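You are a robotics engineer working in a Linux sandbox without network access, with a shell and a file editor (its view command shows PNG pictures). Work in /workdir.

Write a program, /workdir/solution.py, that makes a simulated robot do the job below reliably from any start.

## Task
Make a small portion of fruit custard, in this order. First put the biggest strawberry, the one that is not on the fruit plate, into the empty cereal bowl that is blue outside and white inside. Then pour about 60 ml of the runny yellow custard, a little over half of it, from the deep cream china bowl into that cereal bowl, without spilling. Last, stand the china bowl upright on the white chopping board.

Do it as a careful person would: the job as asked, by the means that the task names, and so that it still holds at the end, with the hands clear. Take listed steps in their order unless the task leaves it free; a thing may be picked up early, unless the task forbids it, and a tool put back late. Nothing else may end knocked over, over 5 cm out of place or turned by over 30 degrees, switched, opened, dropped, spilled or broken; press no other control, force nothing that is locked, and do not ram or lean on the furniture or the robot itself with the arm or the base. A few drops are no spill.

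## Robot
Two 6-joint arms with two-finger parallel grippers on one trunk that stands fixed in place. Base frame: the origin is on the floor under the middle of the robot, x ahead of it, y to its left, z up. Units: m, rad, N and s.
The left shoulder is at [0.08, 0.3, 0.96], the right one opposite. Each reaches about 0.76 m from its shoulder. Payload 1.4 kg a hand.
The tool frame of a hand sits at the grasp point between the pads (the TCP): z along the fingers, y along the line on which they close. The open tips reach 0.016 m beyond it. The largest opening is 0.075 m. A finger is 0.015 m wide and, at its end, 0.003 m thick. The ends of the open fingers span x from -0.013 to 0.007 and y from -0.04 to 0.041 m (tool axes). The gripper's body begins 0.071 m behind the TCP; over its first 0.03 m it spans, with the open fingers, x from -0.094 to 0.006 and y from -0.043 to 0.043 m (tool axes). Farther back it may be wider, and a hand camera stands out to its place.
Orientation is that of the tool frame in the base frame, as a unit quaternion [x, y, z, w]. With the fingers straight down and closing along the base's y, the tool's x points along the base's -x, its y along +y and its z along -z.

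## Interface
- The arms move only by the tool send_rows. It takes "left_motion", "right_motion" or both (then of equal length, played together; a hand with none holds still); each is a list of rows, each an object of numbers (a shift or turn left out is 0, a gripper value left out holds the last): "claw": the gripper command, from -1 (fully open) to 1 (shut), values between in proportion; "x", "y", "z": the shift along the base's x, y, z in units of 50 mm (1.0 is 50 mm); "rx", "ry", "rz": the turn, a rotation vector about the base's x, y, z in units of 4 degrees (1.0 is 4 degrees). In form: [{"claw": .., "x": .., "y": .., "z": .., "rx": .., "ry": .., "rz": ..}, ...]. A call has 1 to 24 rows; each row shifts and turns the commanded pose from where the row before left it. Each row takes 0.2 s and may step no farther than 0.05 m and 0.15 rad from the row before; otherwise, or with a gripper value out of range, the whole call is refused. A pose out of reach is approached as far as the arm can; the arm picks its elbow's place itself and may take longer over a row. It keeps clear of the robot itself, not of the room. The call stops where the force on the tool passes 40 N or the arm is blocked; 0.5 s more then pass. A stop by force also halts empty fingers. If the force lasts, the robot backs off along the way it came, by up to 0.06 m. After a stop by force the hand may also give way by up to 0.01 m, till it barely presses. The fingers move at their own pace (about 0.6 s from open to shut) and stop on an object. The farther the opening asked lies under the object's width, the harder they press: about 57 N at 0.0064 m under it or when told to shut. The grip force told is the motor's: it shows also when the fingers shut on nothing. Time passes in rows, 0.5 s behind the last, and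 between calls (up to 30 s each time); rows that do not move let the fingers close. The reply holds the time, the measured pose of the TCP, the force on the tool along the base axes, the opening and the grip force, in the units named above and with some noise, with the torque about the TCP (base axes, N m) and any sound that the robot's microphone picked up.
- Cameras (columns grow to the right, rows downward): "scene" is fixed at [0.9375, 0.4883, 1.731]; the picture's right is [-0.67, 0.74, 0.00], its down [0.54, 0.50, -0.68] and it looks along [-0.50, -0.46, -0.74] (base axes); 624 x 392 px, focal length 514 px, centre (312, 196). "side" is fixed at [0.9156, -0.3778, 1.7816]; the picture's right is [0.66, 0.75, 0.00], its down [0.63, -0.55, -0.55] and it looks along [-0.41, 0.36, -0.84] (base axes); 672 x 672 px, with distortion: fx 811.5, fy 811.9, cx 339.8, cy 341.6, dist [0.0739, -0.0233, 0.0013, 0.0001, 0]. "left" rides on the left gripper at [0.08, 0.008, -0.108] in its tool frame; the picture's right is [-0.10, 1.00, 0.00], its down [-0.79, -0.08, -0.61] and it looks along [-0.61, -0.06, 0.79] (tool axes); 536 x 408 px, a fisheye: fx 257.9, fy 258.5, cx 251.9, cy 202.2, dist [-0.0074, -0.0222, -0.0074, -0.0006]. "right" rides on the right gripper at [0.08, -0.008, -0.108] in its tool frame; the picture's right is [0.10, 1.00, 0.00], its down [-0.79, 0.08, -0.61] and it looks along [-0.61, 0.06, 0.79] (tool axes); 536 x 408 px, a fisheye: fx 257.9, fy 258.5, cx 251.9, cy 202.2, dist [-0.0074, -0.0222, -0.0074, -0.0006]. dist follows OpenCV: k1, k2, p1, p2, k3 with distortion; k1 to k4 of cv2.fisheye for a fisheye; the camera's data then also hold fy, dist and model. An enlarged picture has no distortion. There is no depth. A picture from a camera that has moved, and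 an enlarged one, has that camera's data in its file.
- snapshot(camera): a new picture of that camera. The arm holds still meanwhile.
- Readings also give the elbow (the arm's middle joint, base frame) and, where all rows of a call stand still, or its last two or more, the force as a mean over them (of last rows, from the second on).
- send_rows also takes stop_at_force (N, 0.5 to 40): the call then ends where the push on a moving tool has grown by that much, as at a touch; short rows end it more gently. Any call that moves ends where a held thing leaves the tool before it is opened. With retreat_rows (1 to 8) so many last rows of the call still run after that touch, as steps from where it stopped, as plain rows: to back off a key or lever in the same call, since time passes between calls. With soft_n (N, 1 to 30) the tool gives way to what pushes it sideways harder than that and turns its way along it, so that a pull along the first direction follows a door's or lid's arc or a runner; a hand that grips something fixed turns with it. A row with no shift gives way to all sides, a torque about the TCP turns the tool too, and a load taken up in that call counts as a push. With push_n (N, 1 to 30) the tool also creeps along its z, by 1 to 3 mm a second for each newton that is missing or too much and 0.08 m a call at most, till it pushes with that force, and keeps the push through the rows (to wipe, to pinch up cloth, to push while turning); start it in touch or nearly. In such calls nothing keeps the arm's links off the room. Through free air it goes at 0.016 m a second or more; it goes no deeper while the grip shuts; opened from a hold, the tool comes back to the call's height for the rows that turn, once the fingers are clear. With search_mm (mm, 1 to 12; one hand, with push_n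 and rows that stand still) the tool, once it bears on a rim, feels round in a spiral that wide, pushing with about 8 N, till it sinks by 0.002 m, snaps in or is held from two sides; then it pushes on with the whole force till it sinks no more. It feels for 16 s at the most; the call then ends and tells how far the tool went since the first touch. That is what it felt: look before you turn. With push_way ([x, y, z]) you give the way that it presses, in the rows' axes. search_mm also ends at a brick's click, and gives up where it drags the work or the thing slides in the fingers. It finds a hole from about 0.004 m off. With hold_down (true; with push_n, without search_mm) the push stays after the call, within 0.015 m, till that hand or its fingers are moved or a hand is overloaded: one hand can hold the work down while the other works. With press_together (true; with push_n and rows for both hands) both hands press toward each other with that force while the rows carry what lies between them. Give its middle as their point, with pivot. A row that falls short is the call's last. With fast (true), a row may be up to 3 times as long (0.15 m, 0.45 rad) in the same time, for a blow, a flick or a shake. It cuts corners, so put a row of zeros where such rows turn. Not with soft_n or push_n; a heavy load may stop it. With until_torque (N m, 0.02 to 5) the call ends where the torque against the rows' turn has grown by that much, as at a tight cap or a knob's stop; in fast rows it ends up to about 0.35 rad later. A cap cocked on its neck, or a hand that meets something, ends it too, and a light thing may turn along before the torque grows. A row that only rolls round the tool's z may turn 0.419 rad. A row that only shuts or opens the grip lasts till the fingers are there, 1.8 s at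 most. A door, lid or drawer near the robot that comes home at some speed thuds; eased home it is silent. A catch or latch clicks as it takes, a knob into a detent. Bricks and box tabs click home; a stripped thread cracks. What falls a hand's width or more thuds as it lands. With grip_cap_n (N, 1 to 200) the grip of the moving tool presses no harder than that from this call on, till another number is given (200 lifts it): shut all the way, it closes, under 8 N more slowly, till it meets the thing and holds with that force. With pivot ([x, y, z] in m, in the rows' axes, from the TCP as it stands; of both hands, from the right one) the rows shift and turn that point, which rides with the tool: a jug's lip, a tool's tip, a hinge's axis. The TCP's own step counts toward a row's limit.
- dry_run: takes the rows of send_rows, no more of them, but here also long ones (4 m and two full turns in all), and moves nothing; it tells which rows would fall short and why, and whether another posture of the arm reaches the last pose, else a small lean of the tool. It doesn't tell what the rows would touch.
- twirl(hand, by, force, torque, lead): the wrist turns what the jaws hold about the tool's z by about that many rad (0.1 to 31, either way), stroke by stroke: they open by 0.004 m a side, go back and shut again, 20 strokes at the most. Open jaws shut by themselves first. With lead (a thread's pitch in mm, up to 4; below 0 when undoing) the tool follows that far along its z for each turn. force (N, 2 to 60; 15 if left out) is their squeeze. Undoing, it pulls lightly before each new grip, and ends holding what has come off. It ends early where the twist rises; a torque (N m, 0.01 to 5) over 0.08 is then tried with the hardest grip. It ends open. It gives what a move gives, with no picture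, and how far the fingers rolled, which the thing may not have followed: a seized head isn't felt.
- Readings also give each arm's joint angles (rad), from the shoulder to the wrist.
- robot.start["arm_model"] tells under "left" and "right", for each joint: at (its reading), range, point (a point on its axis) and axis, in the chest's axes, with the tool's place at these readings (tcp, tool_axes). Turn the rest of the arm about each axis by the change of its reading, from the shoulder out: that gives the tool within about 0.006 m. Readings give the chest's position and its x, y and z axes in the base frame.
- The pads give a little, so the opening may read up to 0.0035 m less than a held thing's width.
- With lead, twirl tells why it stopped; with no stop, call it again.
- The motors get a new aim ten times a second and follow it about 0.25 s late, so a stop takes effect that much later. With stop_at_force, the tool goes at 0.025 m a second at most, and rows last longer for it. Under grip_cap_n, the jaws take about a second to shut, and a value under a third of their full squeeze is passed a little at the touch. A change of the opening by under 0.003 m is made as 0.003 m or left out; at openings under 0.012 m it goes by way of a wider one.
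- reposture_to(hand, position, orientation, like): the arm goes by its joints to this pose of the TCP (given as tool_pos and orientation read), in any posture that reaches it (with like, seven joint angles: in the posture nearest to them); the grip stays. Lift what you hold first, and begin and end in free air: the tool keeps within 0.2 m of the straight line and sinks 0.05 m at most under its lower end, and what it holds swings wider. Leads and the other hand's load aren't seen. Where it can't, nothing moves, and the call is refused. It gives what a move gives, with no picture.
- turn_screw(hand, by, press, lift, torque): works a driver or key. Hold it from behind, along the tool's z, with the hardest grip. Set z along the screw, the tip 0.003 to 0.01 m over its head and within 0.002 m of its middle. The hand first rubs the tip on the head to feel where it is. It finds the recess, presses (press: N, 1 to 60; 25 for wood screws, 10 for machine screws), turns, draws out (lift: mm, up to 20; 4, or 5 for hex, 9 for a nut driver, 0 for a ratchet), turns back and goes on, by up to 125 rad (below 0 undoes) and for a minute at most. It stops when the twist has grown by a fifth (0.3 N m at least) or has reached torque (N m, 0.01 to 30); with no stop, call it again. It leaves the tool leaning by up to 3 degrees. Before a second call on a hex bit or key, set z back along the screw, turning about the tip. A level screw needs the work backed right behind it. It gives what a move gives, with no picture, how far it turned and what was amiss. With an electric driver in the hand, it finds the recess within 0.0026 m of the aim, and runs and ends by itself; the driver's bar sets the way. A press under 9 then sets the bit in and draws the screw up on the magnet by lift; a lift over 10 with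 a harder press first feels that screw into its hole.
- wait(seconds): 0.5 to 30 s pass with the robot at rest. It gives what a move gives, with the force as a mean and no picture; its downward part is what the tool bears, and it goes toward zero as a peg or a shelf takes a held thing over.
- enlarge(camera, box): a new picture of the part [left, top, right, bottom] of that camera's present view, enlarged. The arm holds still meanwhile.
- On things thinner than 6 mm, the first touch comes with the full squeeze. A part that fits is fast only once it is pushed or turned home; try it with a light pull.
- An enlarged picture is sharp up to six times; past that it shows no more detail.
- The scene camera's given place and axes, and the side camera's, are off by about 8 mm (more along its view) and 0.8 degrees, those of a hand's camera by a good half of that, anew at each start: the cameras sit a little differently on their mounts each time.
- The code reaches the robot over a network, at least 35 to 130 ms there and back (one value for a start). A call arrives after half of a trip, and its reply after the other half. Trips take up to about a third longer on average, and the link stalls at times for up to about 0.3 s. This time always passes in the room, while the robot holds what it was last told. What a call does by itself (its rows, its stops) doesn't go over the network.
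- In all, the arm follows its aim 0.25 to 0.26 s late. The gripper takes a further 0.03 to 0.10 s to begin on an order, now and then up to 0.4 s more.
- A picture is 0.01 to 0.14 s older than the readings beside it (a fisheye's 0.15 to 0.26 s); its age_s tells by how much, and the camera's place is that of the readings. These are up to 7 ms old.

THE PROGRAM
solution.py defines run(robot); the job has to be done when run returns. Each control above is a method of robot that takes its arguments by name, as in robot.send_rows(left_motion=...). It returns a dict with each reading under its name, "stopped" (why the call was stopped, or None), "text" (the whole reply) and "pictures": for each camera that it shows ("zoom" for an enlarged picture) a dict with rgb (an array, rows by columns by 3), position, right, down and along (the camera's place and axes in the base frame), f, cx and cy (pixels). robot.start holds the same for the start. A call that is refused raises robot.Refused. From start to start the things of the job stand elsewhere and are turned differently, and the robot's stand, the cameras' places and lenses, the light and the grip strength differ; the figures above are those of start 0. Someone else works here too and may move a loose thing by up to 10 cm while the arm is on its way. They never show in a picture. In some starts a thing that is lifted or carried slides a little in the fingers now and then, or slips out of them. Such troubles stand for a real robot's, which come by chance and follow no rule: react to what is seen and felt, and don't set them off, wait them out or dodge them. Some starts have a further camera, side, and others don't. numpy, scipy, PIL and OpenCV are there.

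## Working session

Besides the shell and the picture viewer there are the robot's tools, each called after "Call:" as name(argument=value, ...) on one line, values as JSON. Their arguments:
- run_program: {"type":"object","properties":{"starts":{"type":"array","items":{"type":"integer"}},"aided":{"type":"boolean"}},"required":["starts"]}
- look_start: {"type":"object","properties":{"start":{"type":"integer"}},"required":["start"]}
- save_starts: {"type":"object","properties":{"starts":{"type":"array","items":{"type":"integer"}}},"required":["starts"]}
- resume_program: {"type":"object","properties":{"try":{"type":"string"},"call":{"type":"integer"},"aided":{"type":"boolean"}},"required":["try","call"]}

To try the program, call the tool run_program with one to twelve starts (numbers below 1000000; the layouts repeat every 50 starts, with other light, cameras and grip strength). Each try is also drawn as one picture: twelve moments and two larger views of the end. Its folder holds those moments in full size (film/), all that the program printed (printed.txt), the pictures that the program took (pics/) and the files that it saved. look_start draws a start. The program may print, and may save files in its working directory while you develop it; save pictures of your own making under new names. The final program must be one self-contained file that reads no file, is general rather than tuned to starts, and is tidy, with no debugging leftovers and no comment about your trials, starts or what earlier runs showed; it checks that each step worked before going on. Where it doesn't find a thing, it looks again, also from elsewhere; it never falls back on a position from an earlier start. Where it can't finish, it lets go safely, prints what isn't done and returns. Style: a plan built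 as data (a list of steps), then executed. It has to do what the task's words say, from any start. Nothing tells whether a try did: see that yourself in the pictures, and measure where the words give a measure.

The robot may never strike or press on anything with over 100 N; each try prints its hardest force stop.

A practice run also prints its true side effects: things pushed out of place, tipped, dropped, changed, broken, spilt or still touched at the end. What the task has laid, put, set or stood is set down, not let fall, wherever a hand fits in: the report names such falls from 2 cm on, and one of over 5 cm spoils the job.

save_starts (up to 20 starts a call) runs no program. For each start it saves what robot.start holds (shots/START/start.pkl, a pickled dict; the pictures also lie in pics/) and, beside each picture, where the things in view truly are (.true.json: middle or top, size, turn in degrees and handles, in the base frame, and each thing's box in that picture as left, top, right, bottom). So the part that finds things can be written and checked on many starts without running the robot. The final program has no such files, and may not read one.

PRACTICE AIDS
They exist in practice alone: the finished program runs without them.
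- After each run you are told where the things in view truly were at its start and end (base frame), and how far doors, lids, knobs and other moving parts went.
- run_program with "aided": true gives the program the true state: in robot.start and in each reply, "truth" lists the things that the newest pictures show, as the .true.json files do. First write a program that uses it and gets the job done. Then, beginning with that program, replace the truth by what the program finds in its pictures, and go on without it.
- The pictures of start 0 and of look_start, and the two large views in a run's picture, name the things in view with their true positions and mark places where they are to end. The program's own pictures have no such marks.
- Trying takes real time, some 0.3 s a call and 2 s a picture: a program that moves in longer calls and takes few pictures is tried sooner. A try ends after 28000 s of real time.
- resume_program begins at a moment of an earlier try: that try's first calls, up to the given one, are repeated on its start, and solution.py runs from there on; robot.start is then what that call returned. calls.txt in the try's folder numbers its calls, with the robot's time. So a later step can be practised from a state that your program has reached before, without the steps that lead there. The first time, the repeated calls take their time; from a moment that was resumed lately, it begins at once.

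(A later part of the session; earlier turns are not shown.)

```bash
cd /workdir && cat src/e_job.py
```

```text
# ---------------------------------------------------------------- the job

BERRY, CEREAL_BOWL, CHINA_BOWL, BOARD = "strawberry", "cereal bowl", "china bowl", "chopping board"
FINDERS = {BERRY: find_berry, CEREAL_BOWL: find_cereal, CHINA_BOWL: find_china, BOARD: find_board}
HEIGHTS = {BERRY: BERRY_Z, CEREAL_BOWL: CEREAL_Z, CHINA_BOWL: CHINA_Z, BOARD: BOARD_Z}
SHAPES = {BERRY: BERRY_LUMP, CEREAL_BOWL: CEREAL, CHINA_BOWL: CHINA}
GOOD_WIDTHS = {BERRY: (0.024, 0.046), CEREAL_BOWL: (0.002, 0.016), CHINA_BOWL: (0.004, 0.014)}
EMPTY_WIDTH = 0.002
BERRY_GRIP_N = 4.0
RIM_GRIP_N = 60.0
MOST_REGRIPS = 3

# Where a hand looks for what the fixed cameras do not show: ahead, and to its own side.
SEARCH_PLACES = [(0.55, 0.0), (0.55, 0.27), (0.42, 0.15)]

# At TYPICAL_TILT the china bowl keeps TYPICAL_ML; more tilt lets out ML_PER_TILT.
TYPICAL_TILT, TYPICAL_ML = 36 * DEG, 60.0
ML_PER_TILT = 3.5 / DEG
MOST_TILT = 56 * DEG
AFTERFLOW_ML = 3.0
FIRST_DOUBT_ML = 3.5
NEAR_ENOUGH_ML = 4.5


def on_level(view, place, height):
    """Where the line of sight to place is at that height."""
    return view.position + (place - view.position) * (height - view.position[2]) / (place[2] - view.position[2])


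class Job:
    """What is known about the kitchen, and the actions and checks that the plan is made of."""

    def __init__(self, robot):
        self.robot = robot
        readings = dict(robot.start)
        self.left, self.right = (Hand(robot, side, readings) for side in ("left", "right"))
        self.hand = self.right
        self.camera_shifts = {name: np.zeros(3) for name in robot.start["pictures"] if name not in ("left", "right")}
        self.seen = {}
        self.watched = None
        self.taken_from = None
        self.drawn_to = None
        self.grip = None
        self.first_width = self.last_width = None
        self.loose = False
        self.regrips = 0
        self.pour = None
        self.tilt = 0.0
        self.filling = None
        self.custard = FILLING_ML

    # Looking about

    def fixed_views(self):
        views = []
        for name, shift in self.camera_shifts.items():
            views.append(View(self.robot.snapshot(camera=name)["pictures"][name]))
            views[-1].position += shift
        return views

    def outlooks(self):
        """Ever more thorough looks: as things are, with the free hands out of the way, and through those hands."""
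        yield self.fixed_views()
        free = [hand for hand in (self.left, self.right) if not hand.holds]
        self.watched = None
        for hand in free:
            hand.withdraw(aside=0.7)
        yield self.fixed_views()
        for hand in free:
            for ahead, aside in SEARCH_PLACES:
                hand.swing(viewing_posture(hand, np.array([ahead, aside * hand.outward, COUNTER_Z])))
                view = hand.look()
                hand.withdraw()
                yield [view]

    def find(self, name, view, near=None):
        return find_china(view, near, self.custard) if name == CHINA_BOWL else FINDERS[name](view, near)

    def standing(self, name, view, place):
        """Where a thing that the view shows at place is, given that it stands on the counter or on the board."""
        place = on_level(view, place, HEIGHTS[name])
        if name != BOARD and BOARD in self.seen and board_margin(self.seen[BOARD], place) > 0:
            return on_level(view, place, HEIGHTS[name] + BOARD_Z - COUNTER_Z)
        return place

    def note(self, name, views):
        """Note where the views show a thing, if they do."""
        near = self.seen[BOARD].place if name == BOARD and BOARD in self.seen else None
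        finds = [seen._replace(place=self.standing(name, view, seen.place))
                 for view in views if (seen := self.find(name, view, near))]
        if finds:
            best = max(finds, key=lambda seen: seen.support)
            agreeing = [seen.place for seen in finds if flat_distance(seen.place, best.place) < 0.05]
            self.seen[name] = best._replace(place=at_height(np.mean(agreeing, axis=0), best.place[2]))
        return bool(finds)

    def locate(self, *names):
        for views in self.outlooks():
            names = [name for name in names if not self.note(name, views)]
            if not names:
                return
        raise Trouble(f"the {names[0]} is nowhere to be seen")

    def align_cameras(self):
        """Shift the fixed cameras so that they show the cereal bowl where the right hand has measured it."""
        self.right.withdraw()
        known = self.seen[CEREAL_BOWL].place
        for shift, view in zip(self.camera_shifts.values(), self.fixed_views()):
            seen = find_cereal(view, known)
            if seen and flat_distance(shown := on_level(view, seen.place, known[2]), known) < 0.04:
                shift += known - shown

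    def obstacles(self, *names):
        return [board_obstacle(self.seen[name]) if name == BOARD else bowl_obstacle(SHAPES[name], self.seen[name].place)
                for name in names]

    def look_at(self, hand, name):
        """Measure a thing against a hand; gives how far it is, by place or tilt, from what was thought."""
        before = self.seen[name].place
        seen = self.find(name, hand.look(), before)
        if seen is None:
            return None
        self.seen[name] = Seen(hand.level_by(seen, before[2]), UP, seen.support)
        return max(flat_distance(self.seen[name].place, before), 0.2 * angle_between(seen.axis, UP))

    def watch(self, place):
        if self.watched is None or flat_distance(place, self.watched) > 0.035:
            self.left.rise()
            self.left.shut(10)
            self.left.swing(viewing_posture(self.left, place))
            self.watched = place

    def watch_cereal(self):
        """A close view of the cereal bowl from the left hand, with the bowl as that view shows it."""
        for _ in range(4):
            self.watch(self.seen[CEREAL_BOWL].place)
            if self.look_at(self.left, CEREAL_BOWL) is None:
                self.locate(CEREAL_BOWL)
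            elif flat_distance(self.seen[CEREAL_BOWL].place, self.watched) <= 0.035:
                place = self.seen[CEREAL_BOWL].place
                view = self.left.look_closely(place + circle(16) * 0.09)
                cereal = fit_cereal(view, Seen(place, UP, 0), (0.005, 0.003, 0.002, 0.001))
                if cereal.support > 0.55:
                    return view, cereal
        raise Trouble("the left hand gets no view of the cereal bowl")

    def survey(self):
        self.locate(BOARD, BERRY, CEREAL_BOWL, CHINA_BOWL)

    def has_seen_all(self):
        return len(self.seen) == len(FINDERS)

    # Taking and letting go

    def close_in(self, name, plan, waypoints):
        """Bring the working hand to the pose that plan gives for a thing, looking again from each waypoint."""
        hand, stage = self.hand, 0
        position, axes = plan(self.seen[name].place)
        hand.rise()
        hand.travel(waypoints(position)[0], axes)
        for _ in range(8):
            hand.settle(waypoints(position)[stage], axes, tolerance=0.004)
            moved = self.look_at(hand, name)
            if moved is None or moved > (0.012 if stage else 0.02):
                if stage:
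                    hand.glide(waypoints(position)[0])
                elif moved is None:
                    hand.glide(over(hand, hand.position, 0.015, back=4))
                    if self.look_at(hand, name) is None:
                        self.locate(name)
                stage = 0
                position, axes = plan(self.seen[name].place)
                hand.travel(waypoints(position)[0], axes)
                continue
            position, axes = plan(self.seen[name].place)
            stage += 1
            if stage == len(waypoints(position)):
                hand.settle(waypoints(position)[-1], axes, tolerance=0.003)
                hand.come_down(position, axes)
                return position, axes
        raise Trouble(f"the {name} does not stay where it is seen")

    def still_holds(self, name):
        if self.hand.holds == name and self.hand.reading("width") < EMPTY_WIDTH:
            self.hand.release()
        return self.hand.holds == name

    def must_hold(self, name):
        if not self.still_holds(name):
            raise Trouble(f"the {name} is not in the fingers")

    def take_hold(self, name, force):
        self.taken_from = self.seen[name].place
        self.hand.shut(force)
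        self.hand.holds = name
        low, high = GOOD_WIDTHS[name]
        if not low < self.hand.reading("width") < high:
            self.let_go()
            raise Trouble(f"the fingers get no good hold of the {name}")

    def pinch_rim(self, name, pinches, obstacles, draw=0.0):
        hand = self.hand
        hand.open(RIM_OPENING)
        self.close_in(name, lambda place: rim_grip_pose(hand, place, pinches, obstacles, draw),
                      lambda at: [over(hand, at, *hover) for hover in RIM_HOVERS])
        self.take_hold(name, RIM_GRIP_N)

    def let_go(self):
        hand = self.hand
        position, axes = hand.position, hand.axes
        hand.release()
        hand.settle(over(hand, position, 0.04), axes, step=0.006, tolerance=0.008)
        hand.glide(over(hand, position, 0.085))

    # The strawberry

    def cereal_beyond_reach(self):
        return flat_distance(self.seen[CEREAL_BOWL].place, SHOULDERS[1]) - EASY_REACH

    def draw_cereal_nearer(self):
        """Where the cereal bowl stands at the end of the arm's reach, draw it a little nearer by its rim."""
        hand, place = self.hand, self.seen[CEREAL_BOWL].place
        already_drawn = self.drawn_to is not None and flat_distance(place, self.drawn_to) < 0.045
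        if hand.holds or already_drawn or self.cereal_beyond_reach() < 0:
            return
        self.pinch_rim(CEREAL_BOWL, cereal_pinches(hand), self.obstacles(BERRY, CHINA_BOWL), MOST_DRAW)
        way = heading(hand.arm.bearing(self.taken_from))
        draw = -min(self.cereal_beyond_reach() + 0.02, MOST_DRAW) * way
        goal, self.drawn_to = hand.position + draw, self.taken_from + draw
        self.seen[CEREAL_BOWL] = Seen(self.drawn_to, UP, 1.0)
        for _ in range(3):
            if (hand.position - goal) @ way > 0.003:
                hand.glide(at_height(goal, hand.position[2]), step=0.004)
        self.let_go()

    def take_berry(self):
        if self.still_holds(BERRY):
            return
        hand = self.hand
        if self.taken_from is not None:
            hand.withdraw()
            self.locate(BERRY, CEREAL_BOWL, CHINA_BOWL)
        obstacles = self.obstacles(CEREAL_BOWL, CHINA_BOWL)
        hand.open()
        position, _ = self.close_in(BERRY, lambda place: berry_grip_pose(hand, place, obstacles),
                                    lambda at: [at + UP * BERRY_HOVER, at + UP * 0.04])
        self.take_hold(BERRY, BERRY_GRIP_N)
        hand.glide(position + UP * BERRY_HOVER, step=0.012)
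        self.must_hold(BERRY)

    def lay_berry(self):
        hand = self.hand

        def plan(place):
            return berry_release_pose(hand, place, self.obstacles(CEREAL_BOWL, CHINA_BOWL))

        def waypoints(at):
            return [over(hand, at, CEREAL_Z + 0.065 - at[2])]

        position, axes = self.close_in(CEREAL_BOWL, plan, waypoints)
        self.must_hold(BERRY)
        hand.open(min(hand.reading("width") + 0.014, BERRY_OPENING + 0.004))
        hand.glide(position + UP * 0.012)
        hand.glide(waypoints(position)[0], axes, step=0.012)

    def berry_is_in(self):
        if self.still_holds(BERRY):
            return False
        self.hand.withdraw()
        return berry_in(*self.watch_cereal())

    # Carrying the china bowl

    def held_china(self):
        return Seen(self.hand.position + self.hand.axes @ self.grip.place, self.hand.axes @ self.grip.axis, 1.0)

    def has_slid(self):
        """The fingers close a little whenever the china bowl's wall slides between them."""
        self.must_hold(CHINA_BOWL)
        return abs(self.hand.reading("width") - self.last_width) > 0.00025

    def take_china(self):
        hand = self.hand
        if not self.still_holds(CHINA_BOWL):
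            hand.withdraw()
            self.locate(CHINA_BOWL)
            self.pinch_rim(CHINA_BOWL, [china_pinch(hand)], self.obstacles(CEREAL_BOWL, BOARD))
            self.grip, self.tilt, self.loose = china_pinch(hand), 0.0, False
            self.first_width = self.last_width = hand.reading("width")
            self.lift_china()
        self.raise_china()

    def lift_china(self):
        """Lift the bowl off bit by bit, which keeps the soft joints from dragging it as they take up its weight."""
        hand = self.hand
        position, axes = hand.position, hand.axes
        for _ in range(10):
            hand.glide(at_height(position, hand.position[2] + 0.012), axes, step=0.004)
            self.must_hold(CHINA_BOWL)
            if abs(hand.reading("width") - self.first_width) > 0.0012:
                break
            if hand.position[2] > position[2] + 0.012:
                return
        hand.touch_down(position[2])
        self.let_go()
        raise Trouble("the grip on the china bowl gives way")

    def raise_china(self):
        """Bring the held bowl up to the height at which it passes over the other things."""
        hand, missing = self.hand, CARRY_Z - self.held_china().place[2]
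        if missing > 0.012:
            hand.settle(aloft(hand, hand.position, missing), hand.axes, tolerance=0.005)
        self.must_hold(CHINA_BOWL)

    def carry_china(self, rims, worth):
        """Carry the china bowl to above the best of these places; gives the pose in which it stands there."""
        hand = self.hand
        position, axes = standing_pose(hand, self.grip, rims, worth, self.obstacles(CEREAL_BOWL, BOARD))
        self.raise_china()
        hand.settle(aloft(hand, position, CARRY_Z - rims[0, 2]), axes, step=0.014, turn=0.04, tolerance=0.008)
        self.must_hold(CHINA_BOWL)
        return position, axes

    def set_china_down(self, position, axes):
        hand, rim_height = self.hand, (position + axes @ self.grip.place)[2]
        hand.glide(aloft(hand, position, 0.04), axes, step=0.008)
        hand.settle(position + UP * LANDING, axes, step=0.005, tolerance=0.004)
        hand.touch_down(position[2])
        self.seen[CHINA_BOWL] = Seen(at_height(self.held_china().place, rim_height), UP, 1.0)
        self.let_go()

    def put_china_back(self):
        self.level_china()
        self.set_china_down(*self.carry_china(self.taken_from[None], np.zeros(1)))

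    def put_loose_china_back(self):
        """A bowl that has slid far in the fingers is put down, to be taken anew."""
        if self.loose and self.still_holds(CHINA_BOWL):
            self.regrips += 1
            self.put_china_back()

    # The custard

    def watch_china(self):
        """A close view of the held china bowl from the left hand, with the bowl as that view shows it."""
        place = self.held_china().place
        view = self.left.look_closely(place + circle(16) * 0.085)
        china = self.find(CHINA_BOWL, view, place)
        if china is None:
            raise Trouble("the left hand does not see the china bowl")
        return view, china

    def aim(self):
        """Bring the upright china bowl to its pouring place, by what the left hand sees of both bowls."""
        hand = self.hand
        self.watch_cereal()
        for _ in range(6):
            cereal = self.seen[CEREAL_BOWL].place
            try:
                self.pour = pour_plan(hand, self.grip, cereal)
            except OutOfReach:
                self.loose = True
                raise
            hand.settle(*pouring(hand, self.grip, self.pour, 0.0), step=0.012, turn=0.04, tolerance=0.003)
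            self.must_hold(CHINA_BOWL)
            self.watch_cereal()
            held, china = self.held_china(), self.watch_china()[1]
            miss = china.place - held.place - (self.seen[CEREAL_BOWL].place - cereal)
            offset = at_height(held.place - china.place, 0)
            self.left.shift = self.left.shift + offset
            self.seen[CEREAL_BOWL] = Seen(self.seen[CEREAL_BOWL].place + offset, UP, 1.0)
            self.grip = hand.grip_on(china._replace(place=china.place + offset))
            self.last_width = hand.reading("width")
            self.loose = self.regrips < MOST_REGRIPS and (
                self.last_width < min(0.0054, self.first_width - 0.0008)
                or angle_between(self.grip.axis, china_pinch(hand).axis) > 14 * DEG)
            if self.loose or np.linalg.norm(miss) < 0.006 and angle_between(china.axis, UP) < 3 * DEG:
                return
        raise Trouble("the china bowl does not get over the cereal bowl")

    def tip(self, tilt, pace):
        """Tilt the china bowl about its lip by pace (rad) in a row, making up piece by piece for the arm's lag."""
        hand = self.hand
        for end in np.linspace(self.tilt, tilt, int(abs(tilt - self.tilt) / (5 * pace)) + 2)[1:]:
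            if end > self.tilt and self.has_slid():
                return
            tilts = np.linspace(self.tilt, end, int(abs(end - self.tilt) / pace) + 2)
            positions, axes = pouring(hand, self.grip, self.pour, tilts)
            self.tilt = end
            hand.follow(positions + np.outer(np.linspace(0, 0.7, len(tilts)), positions[0] - hand.position), axes)

    def level_china(self):
        if self.tilt:
            self.tip(0.0, 2.5 * DEG)

    def gauge(self):
        """Read how much the upright china bowl holds, once the custard lies still."""
        readings = []
        while len(readings) < 2 or abs(readings[-1] - readings[-2]) > 2:
            self.hand.wait(1.5)
            view, china = self.watch_china()
            readings.append(custard_in(view, CHINA, china, UP))
            if readings[-1] is None or len(readings) > 5:
                raise Trouble("the custard's level cannot be read")
        self.custard = np.mean(readings[-2:])
        self.filling = self.filling or self.custard

    def poured(self):
        return self.filling - self.custard if self.filling else 0.0

    def pour_once(self, tilt):
        """Tilt the china bowl that far till it stops running, and bring it upright again.

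        Gives the tilt that was reached, or None where the bowl slid in the fingers.
        """
        hand = self.hand
        self.tip(20 * DEG, 2 * DEG)
        self.tip(tilt, 0.8 * DEG)
        if not self.has_slid():
            hand.glide(*pouring(hand, self.grip, self.pour, tilt), step=0.003, turn=0.8 * DEG)
        for _ in range(3):
            if not self.has_slid():
                hand.wait(0.7)
        reached = angle_between(self.held_china().axis, UP)
        self.tip(max(self.tilt - 12 * DEG, 0), 2.5 * DEG)
        hand.wait(1.5)
        self.level_china()
        return None if self.has_slid() else reached

    def pour_portion(self):
        """Pour a little less than is missing and read the level, till it is near enough."""
        self.level_china()
        tilt = None
        for _ in range(8):
            self.aim()
            if self.filling or not self.loose:
                self.gauge()
            if self.poured() > PORTION_ML - NEAR_ENOUGH_ML:
                return
            if self.loose:
                raise Trouble("the china bowl has slid too far in the fingers")
            if tilt is None:
                tilt = TYPICAL_TILT + (TYPICAL_ML - self.custard - FIRST_DOUBT_ML) / ML_PER_TILT
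            helping = PORTION_ML - self.poured() - AFTERFLOW_ML
            tilt = self.pour_once(min(tilt + helping / ML_PER_TILT, MOST_TILT))
        raise Trouble("the custard does not run out")

    def portion_is_in(self):
        if self.poured() <= PORTION_ML - NEAR_ENOUGH_ML:
            return False
        view, cereal = self.watch_cereal()
        return custard_in(view, CEREAL, cereal, cereal.axis) is not None

    # The china bowl's last place

    def carry_china_to_board(self):
        """Carry the china bowl to above the board, and make sure that the board is still under it."""
        self.locate(BOARD)
        for _ in range(3):
            board = self.seen[BOARD]
            pose = self.carry_china(*places_on(board))
            self.note(BOARD, self.fixed_views())
            if flat_distance(self.seen[BOARD].place, board.place) < BOARD_DOUBT:
                self.seen[BOARD] = board
                return pose
        raise Trouble("the chopping board does not stay where it is seen")

    def stand_china(self):
        """Stand the china bowl on the board; where that is out of reach, the left hand takes over on the counter."""
        if self.hand is self.right and self.still_holds(CHINA_BOWL):
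            self.level_china()
            self.left.withdraw(aside=0.5)
            try:
                return self.set_china_down(*self.carry_china_to_board())
            except OutOfReach:
                places = places_between(self.taken_from, self.seen[BOARD], self.seen[CEREAL_BOWL].place)
                self.set_china_down(*self.carry_china(*places))
        if not self.still_holds(CHINA_BOWL):
            self.hand.withdraw(aside=0.5)
            self.locate(BOARD, CHINA_BOWL)
            self.hand = self.left if flat_distance(self.seen[CHINA_BOWL].place, SHOULDERS[0]) < 0.67 else self.right
            self.take_china()
        self.set_china_down(*self.carry_china_to_board())

    def china_is_on_board(self):
        if self.still_holds(CHINA_BOWL):
            return False
        self.hand.withdraw(aside=0.5)
        for views in self.outlooks():
            margins = [board_margin(board, on_level(view, china.place, BOARD_Z + CHINA.height)) for view in views
                       if (china := self.find(CHINA_BOWL, view, self.seen[CHINA_BOWL].place))
                       and (board := find_board(view, self.seen[BOARD].place))]
            if margins:
                return np.mean(margins) > LEAST_MARGIN - 0.01
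        return False

    # Ending

    def clear_hands(self):
        """Put back whatever is still held, and take both hands away from the counter."""
        hand = self.hand
        if self.still_holds(CHINA_BOWL):
            self.put_china_back()
        elif self.still_holds(BERRY):
            position, axes = berry_grip_pose(hand, self.taken_from, self.obstacles(CEREAL_BOWL, CHINA_BOWL))
            hand.rise()
            hand.travel(position + UP * BERRY_HOVER, axes)
            hand.come_down(position, axes)
        if hand.holds:
            self.let_go()
        for hand in (self.right, self.left):
            hand.withdraw()

    def hands_are_clear(self):
        return all(not hand.holds and np.abs(hand.posture - hand.rest).max() < 0.25 for hand in (self.left, self.right))


# ---------------------------------------------------------------- the plan

Step = namedtuple("Step", "aim actions check tries")
PLAN = [
    Step("find the things", [Job.survey], Job.has_seen_all, tries=2),
    Step("put the strawberry into the cereal bowl",
         [Job.draw_cereal_nearer, Job.take_berry, Job.lay_berry, Job.align_cameras], Job.berry_is_in, tries=5),
    Step("pour 60 ml of custard into the cereal bowl",
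         [Job.put_loose_china_back, Job.draw_cereal_nearer, Job.take_china, Job.pour_portion],
         Job.portion_is_in, tries=10),
    Step("stand the china bowl on the chopping board", [Job.stand_china], Job.china_is_on_board, tries=6),
]
ENDING = Step("clear the hands", [Job.clear_hands], Job.hands_are_clear, tries=3)


@contextmanager
def reporting_trouble(job, step):
    try:
        yield
    except (Trouble, job.robot.Refused) as trouble:
        print(f"Trouble while trying to {step.aim}: {trouble}.")


def carry_out(job, step):
    """Do a step till its check holds or its tries are used up."""
    for _ in range(step.tries):
        with reporting_trouble(job, step):
            for action in step.actions:
                action(job)
        with reporting_trouble(job, step):
            if step.check(job):
                return True
    return False


def run(robot):
    job = Job(robot)
    undone = list(PLAN)
    while undone and carry_out(job, undone[0]):
        undone.pop(0)
    if not carry_out(job, ENDING):
        undone.append(ENDING)
    for step in undone:
        print(f"Not done: {step.aim}.")
    if not undone:
        print(f"Done, with about {job.poured():.0f} ml of custard poured.")
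```

```bash
cd /workdir && cat src/a_head.py src/c_arm.py
```

```text
"""Fruit custard: strawberry into the cereal bowl, 60 ml of custard over it, china bowl onto the board.

The fixed cameras tell roughly where things are. The hand cameras measure each thing against the
hand just before it is touched, and the left one reads the custard's level between short pours.
"""
from collections import namedtuple
from contextlib import contextmanager
from functools import partial

import cv2
import numpy as np
from scipy.ndimage import map_coordinates
from scipy.optimize import least_squares
from scipy.spatial.transform import Rotation

UP = np.array([0.0, 0.0, 1.0])
DEG = np.pi / 180

PORTION_ML = 60.0
FILLING_ML = 110.0
BERRY_RADIUS = 0.018
BOARD_SIZE = np.array([0.30, 0.20])
BOARD_DOUBT = 0.04

# Heights of the counter, the board's top, the strawberry's middle and the two rims.
COUNTER_Z = 0.900
BOARD_Z = COUNTER_Z + 0.012
BERRY_Z = COUNTER_Z + BERRY_RADIUS
CHINA_Z = COUNTER_Z + 0.051
CEREAL_Z = COUNTER_Z + 0.068


class Trouble(Exception):
    """A step did not work; it may be tried again."""


class OutOfReach(Trouble):
    """No pose of the hand does what is wanted."""


# ---------------------------------------------------------------- geometry

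def unit(v):
    v = np.asarray(v, float)
    return v / np.maximum(np.linalg.norm(v, axis=-1, keepdims=True), 1e-12)


def rot(vector):
    return Rotation.from_rotvec(vector).as_matrix()


def rotvec(matrix):
    return Rotation.from_matrix(matrix).as_rotvec()


def angle_between(a, b):
    return np.arctan2(np.linalg.norm(np.cross(a, b), axis=-1), np.sum(a * b, axis=-1))


def turn_onto(a, b):
    """The shortest turn that takes direction a onto direction b."""
    return rot(unit(np.cross(a, b)) * angle_between(a, b))


def heading(angle):
    angle = np.asarray(angle, float)
    return np.stack([np.cos(angle), np.sin(angle), np.zeros_like(angle)], axis=-1)


def circle(count):
    return heading(np.arange(count) * 2 * np.pi / count)


def flat_distance(a, b):
    return np.linalg.norm((np.asarray(a) - b)[..., :2], axis=-1)


def at_height(point, z):
    return np.array([point[0], point[1], z])


def grid(*axes):
    """All combinations of the given values, one array per axis."""
    return [a.ravel() for a in np.meshgrid(*axes, indexing="ij")]


class BowlShape:
    """A round bowl. Profiles are (radius, height) in mm from the middle of the rim, top down."""

    def __init__(self, outside, inside):
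        self.outside = np.array(outside) / 1000
        self.inside = np.array(inside) / 1000
        self.radius = self.outside[:, 0].max()
        self.height = -self.outside[-1, 1]
        self.floor = self.inside[-1, 1]
        self.levels = np.arange(self.floor, self.inside[0, 1], 0.0001)
        self.volumes = np.cumsum(np.pi * self.inner_radius(self.levels) ** 2) * 0.0001 * 1e6
        self.skin = np.concatenate([circle(72) * r + UP * z for r, z in self.outside])
        outline = np.concatenate([[[0, self.floor]], self.inside[::-1], self.outside])
        start, run = outline[:-1], np.diff(outline, axis=0)
        offset = np.column_stack(grid(np.arange(120), np.arange(-80, 40)))[:, None] / 1000 - start
        share = np.clip(np.sum(offset * run, axis=-1) / np.sum(run * run, axis=-1), 0, 1)
        self.gaps = np.linalg.norm(offset - share[..., None] * run, axis=-1).min(axis=-1).reshape(120, 120)

    def inner_radius(self, level):
        return np.interp(level, self.inside[::-1, 1], self.inside[::-1, 0])

    def millilitres(self, level, tilt):
        """What the bowl holds, tilted, up to a level that is measured from the middle of its rim."""
        radii = self.inner_radius(self.levels)
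        wet = np.clip((level - self.levels * np.cos(tilt)) / (radii * np.sin(tilt) + 1e-6), -1, 1)
        return np.sum(radii ** 2 * (np.arccos(-wet) + wet * np.sqrt(1 - wet ** 2))) * 0.0001 * 1e6

    def level_of(self, millilitres):
        return float(np.interp(millilitres, self.volumes, self.levels))

    def gap(self, points):
        """Distance from the wall (true up to 4 cm) of points that are given from the middle of the rim."""
        cells = [1000 * np.hypot(points[..., 0], points[..., 1]), 1000 * points[..., 2] + 80]
        return map_coordinates(self.gaps, cells, order=1, mode="nearest")


CHINA = BowlShape(
    outside=[(53.4, 0), (54.8, -1.3), (54.3, -5), (53.2, -10), (52, -15), (50.3, -20), (48.3, -25),
             (46, -30), (43.2, -35), (39.6, -40), (34.5, -45), (27, -51)],
    inside=[(51.5, -1), (49.5, -10), (47.5, -16), (45.2, -21.4), (43.6, -25), (41.1, -30), (38, -35),
            (33.5, -40), (25, -44.5)])
CEREAL = BowlShape(
    outside=[(73.8, 0), (75, -2), (72.5, -15), (66, -30), (56, -45), (37, -61), (36, -68)],
    inside=[(72, -1), (69, -15), (62.5, -30), (53.5, -43.7), (48.6, -48.5), (43.8, -52.6), (38.5, -57),
            (33, -61.2)])
BERRY_LUMP = BowlShape(outside=[(10, 20), (21, 8), (21, -17)], inside=[(9, 19), (1, 18)])

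# A thing as seen. For a bowl: the middle of its rim and its axis. For the board: the middle of its top
# and the way of its long side. support tells how well the picture bears it out.
Seen = namedtuple("Seen", "place axis support")


# ---------------------------------------------------------------- arms

JOINTS = [0, 1, 3, 4, 5, 6]
FINGERS_DOWN = np.diag([-1.0, 1.0, -1.0])
FULL_OPENING = 0.075


class Arm:
    """The kinematics of one arm, for many postures at once."""

    def __init__(self, start, side):
        model, chest = start["arm_model"][side], np.array(start["chest position"])
        self.zero = np.array(model["at"])[JOINTS]
        self.pivots = np.array(model["point"])[JOINTS] + chest
        self.axles = unit(np.array(model["axis"])[JOINTS])
        self.tcp = np.array(model["tcp"]) + chest
        self.tool = Rotation.from_matrix(np.array(model["tool_axes"]).T).as_matrix()
        # A margin on every joint, and a wide one before the elbow stretches out.
        self.low, self.high = (np.array(model["range"])[JOINTS] + [0.08, -0.08]).T
        self.low[2] = 0.42

    def bearing(self, points):
        offset = np.asarray(points) - self.pivots[0]
        return np.arctan2(offset[..., 1], offset[..., 0])

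    def chain(self, postures):
        """Tool positions and axes, with each joint's pivot and axle."""
        turn, shift = np.tile(np.eye(3), (len(postures), 1, 1)), 0
        pivots, axles = [], []
        for pivot, axle, angles in zip(self.pivots, self.axles, (postures - self.zero).T):
            pivots.append(turn @ pivot + shift)
            axles.append(turn @ axle)
            turn = turn @ rot(angles[:, None] * axle)
            shift = pivots[-1] - turn @ pivot
        return turn @ self.tcp + shift, turn @ self.tool, np.stack(pivots, 1), np.stack(axles, 1)

    def poses(self, postures):
        return self.chain(postures)[:2]

    def solve(self, positions, axes):
        """Postures for tool poses, and which of the poses they reach."""
        postures = np.tile([0, 0.6, 1.2, 0.5, 1.57, 0], (len(positions), 1))
        postures[:, 0] = self.bearing(positions) * self.axles[0, 2]
        for _ in range(25):
            tcp, tool, pivots, axles = self.chain(postures)
            miss = np.hstack([positions - tcp, 0.2 * rotvec(axes @ tool.transpose(0, 2, 1))])
            slopes = np.concatenate([np.cross(axles, tcp[:, None] - pivots), 0.2 * axles], axis=2)
            step = np.linalg.solve(slopes @ slopes.transpose(0, 2, 1) + 1e-4 * np.eye(6),
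                                   slopes @ miss[..., None])[..., 0]
            step /= np.maximum(1, 2 * np.abs(step).max(axis=1, keepdims=True))
            postures = np.clip(postures + step, self.low, self.high)
        return postures, np.linalg.norm(miss, axis=1) < 0.001


def hand_skin(opening):
    """Points on the fingers, the gripper's body, the camera and the wrist, in the tool's frame."""
    z, share, side, outer = grid(np.linspace(0.007, -0.065, 10), [0, 0.5, 1], [-1, 1], [0, 1])
    slanted = np.interp(z, [-0.06, -0.04, 0.015], [-0.09, -0.05, -0.007])
    thickness = np.interp(z, [-0.05, -0.02, 0.015], [0.0235, 0.0095, 0.003])
    fingers = np.column_stack([0.007 + share * (slanted - 0.007), side * (opening / 2 + outer * thickness), z])
    body = np.column_stack(grid(np.linspace(-0.094, 0.006, 6), np.linspace(-0.048, 0.048, 9), [-0.07, -0.10]))
    camera = np.column_stack(grid([0.074, 0.100], [-0.02, 0, 0.02], [-0.105, -0.131]))
    boom = np.linspace([0, 0, -0.128], [0.075, 0, -0.114], 8)
    wrist = np.concatenate([circle(12) * 0.04 + [-0.044, 0, z] for z in (-0.13, -0.17, -0.21, -0.25)])
    return np.concatenate([fingers, body, camera, boom, wrist])


def placed(points, positions, axes):
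    """Points of the tool's frame at each of the poses."""
    return positions[:, None] + points @ axes.transpose(0, 2, 1)


class Hand:
    """One arm with its gripper and camera. Its pose is the readings put right by shift and lean."""

    def __init__(self, robot, side, readings):
        self.robot, self.side, self.readings = robot, side, readings
        self.arm = Arm(robot.start, side)
        self.outward = 1 if side == "left" else -1
        self.shift, self.lean = np.zeros(3), np.eye(3)
        self.holds = None
        self.rest = self.solve(self.position[None] + [-0.03, 0, 0.145], rot([[0, -15 * DEG, 0]]) @ self.axes)[0][0]
        self.camera = View(robot.start["pictures"][side])
        self.camera_offset = camera_offset(self.camera, self.position, self.axes)
        self.camera.position = self.axes.T @ (self.camera.position - self.position)
        self.camera.axes = self.axes.T @ self.camera.axes

    def reading(self, name):
        return self.readings[f"{self.side}_{name}"]

    @property
    def position(self):
        return self.reading("tool_pos") + self.shift

    @property
    def axes(self):
        return Rotation.from_quat(self.reading("orientation")).as_matrix() @ self.lean

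    @property
    def posture(self):
        return np.array(self.reading("joint angles"))[JOINTS]

    def solve(self, positions, axes):
        return self.arm.solve(positions - self.shift, axes @ self.lean.T)

    def send(self, rows, **options):
        for first in range(0, len(rows), 24):
            reply = self.robot.send_rows(**{f"{self.side}_motion": rows[first:first + 24]}, **options)
            self.readings.update(reply)
            if reply["stopped"]:
                self.wait(1.5)
                raise Trouble(f"the {self.side} arm was stopped: {reply['stopped']}")

    def wait(self, seconds):
        self.readings.update(self.robot.wait(seconds=seconds))

    def follow(self, positions, axes):
        """Step from each pose to the next, beginning where the hand is."""
        steps = np.hstack([np.diff(positions, axis=0) / 0.05,
                           rotvec(axes[1:] @ axes[:-1].transpose(0, 2, 1)) / (4 * DEG)])
        self.send([dict(zip(("x", "y", "z", "rx", "ry", "rz"), step)) for step in steps.tolist()])

    def glide(self, position, axes=None, step=0.02, turn=0.08):
        """Go in a straight line, by at most step (m) and turn (rad) in a row."""
        shift = position - self.position
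        swing = np.zeros(3) if axes is None else rotvec(axes @ self.axes.T)
        rows = int(max(np.linalg.norm(shift) / step, np.linalg.norm(swing) / turn)) + 1
        share = np.linspace(0, 1, rows + 1)[:, None]
        self.follow(shift * share, rot(swing * share))

    def settle(self, position, axes, step=0.01, turn=0.05, tolerance=0.002):
        """Glide, then make up for what the soft joints leave undone."""
        for _ in range(5):
            self.glide(position, axes, step, turn)
            if (np.linalg.norm(position - self.position) < tolerance
                    and np.linalg.norm(rotvec(axes @ self.axes.T)) < 1.5 * DEG):
                return
        if np.linalg.norm(position - self.position) > 0.012:
            raise Trouble(f"the {self.side} hand does not get to its place")

    def swing(self, posture):
        """Go to a posture by the joints."""
        for _ in range(3):
            positions, axes = self.arm.poses(np.linspace(self.posture, posture, 30))
            longest = max(np.linalg.norm(np.diff(positions, axis=0), axis=1).max() / 0.035,
                          np.linalg.norm(rotvec(axes[1:] @ axes[:-1].transpose(0, 2, 1)), axis=1).max() / 0.12)
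            self.follow(*self.arm.poses(np.linspace(self.posture, posture, int(longest * 29) + 2)))
            if np.abs(self.posture - posture).max() < 0.2:
                return
        raise Trouble(f"the {self.side} arm does not get to its posture")

    def travel(self, position, axes):
        self.swing(self.solve(position[None], axes[None])[0][0])

    def rise(self, height=1.0):
        """Go straight up until all of the hand is at least that high."""
        lowest = placed(hand_skin(FULL_OPENING), self.position[None], self.axes[None])[..., 2].min()
        if lowest < height - 0.01:
            self.glide(self.position + UP * (height - lowest))

    def withdraw(self, aside=0.0):
        """Go to the resting posture in front of the counter, turned outward by aside (rad)."""
        self.rise()
        self.swing(self.rest + np.eye(6)[0] * self.outward * self.arm.axles[0, 2] * aside)

    def come_down(self, position, axes):
        """Settle on a pose from above; where something holds the hand just short of it, ease off and stay there."""
        self.glide(position, axes, step=0.008, turn=0.05)
        in_vain = np.zeros(3)
        for _ in range(10):
            before = self.position
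            if np.linalg.norm(position - before) < 0.003 or np.abs(in_vain).max() > 0.015:
                break
            self.glide(position, axes)
            in_vain = np.where(np.abs(self.position - before) < 0.001, in_vain + position - before, 0.0)
        if np.abs(in_vain).max() > 0.005:
            self.glide(self.position - in_vain)
        if np.linalg.norm(position - self.position) > 0.018:
            raise Trouble(f"something is in the way of the {self.side} hand")

    def touch_down(self, height):
        """Sink in short steps till the hand stays behind them, near the height where its load should land.

        The first steps may go into the joints' friction, so a halt counts only after the hand has sunk.
        """
        heights = [self.position[2]]
        while heights[-1] > height - 0.03 and len(heights) < 18:
            self.glide(self.position - UP * 0.005, step=0.003)
            heights.append(self.position[2])
            under_way = heights[0] - heights[-1] > 0.005 or len(heights) > 6
            if under_way and len(heights) > 2 and heights[-3] - heights[-1] < 0.003 and heights[-1] < height + 0.025:
                self.glide(self.position + UP * 0.004)
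                return
        raise Trouble("nothing is there to stand on")

    def open(self, opening=FULL_OPENING):
        self.holds = None
        self.send([{"claw": 1 - 2 * opening / FULL_OPENING}])

    def release(self):
        self.open(min(self.reading("width") + 0.03, FULL_OPENING))

    def shut(self, force):
        self.send([{"claw": 1.0}, {}, {}], grip_cap_n=force)

    def view_of(self, picture):
        view = View(picture)
        view.position = view.position + self.shift
        view.turn_about(self.position, self.axes @ self.lean @ self.axes.T)
        view.position = view.position + self.axes @ self.camera_offset
        return view

    def look(self):
        return self.view_of(self.robot.snapshot(camera=self.side)["pictures"][self.side])

    def look_closely(self, points):
        """An enlarged view of the given points."""
        pixels = self.camera.project((points - self.position) @ self.axes)
        return self.view_of(enlarged(self.robot, self.side, pixels, self.camera.size))

    def level_by(self, thing, height):
        """Take a thing that stands upright at a known height as plumb line and gauge; gives where it then is."""
        turn = turn_onto(thing.axis, UP)
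        place = self.position + turn @ (thing.place - self.position)
        self.lean = self.lean @ self.axes.T @ turn @ self.axes
        self.shift = self.shift + UP * (height - place[2])
        return at_height(place, height)

    def grip_on(self, bowl):
        """A bowl's pose in the tool's frame."""
        return Seen((bowl.place - self.position) @ self.axes, bowl.axis @ self.axes, bowl.support)


def enlarged(robot, camera, pixels, size):
    low = np.clip(pixels.min(axis=0), 0, size - 40)
    high = np.clip(pixels.max(axis=0), low + 40, size)
    return robot.enlarge(camera=camera, box=[int(v) for v in (*low, *high)])["pictures"]["zoom"]
```

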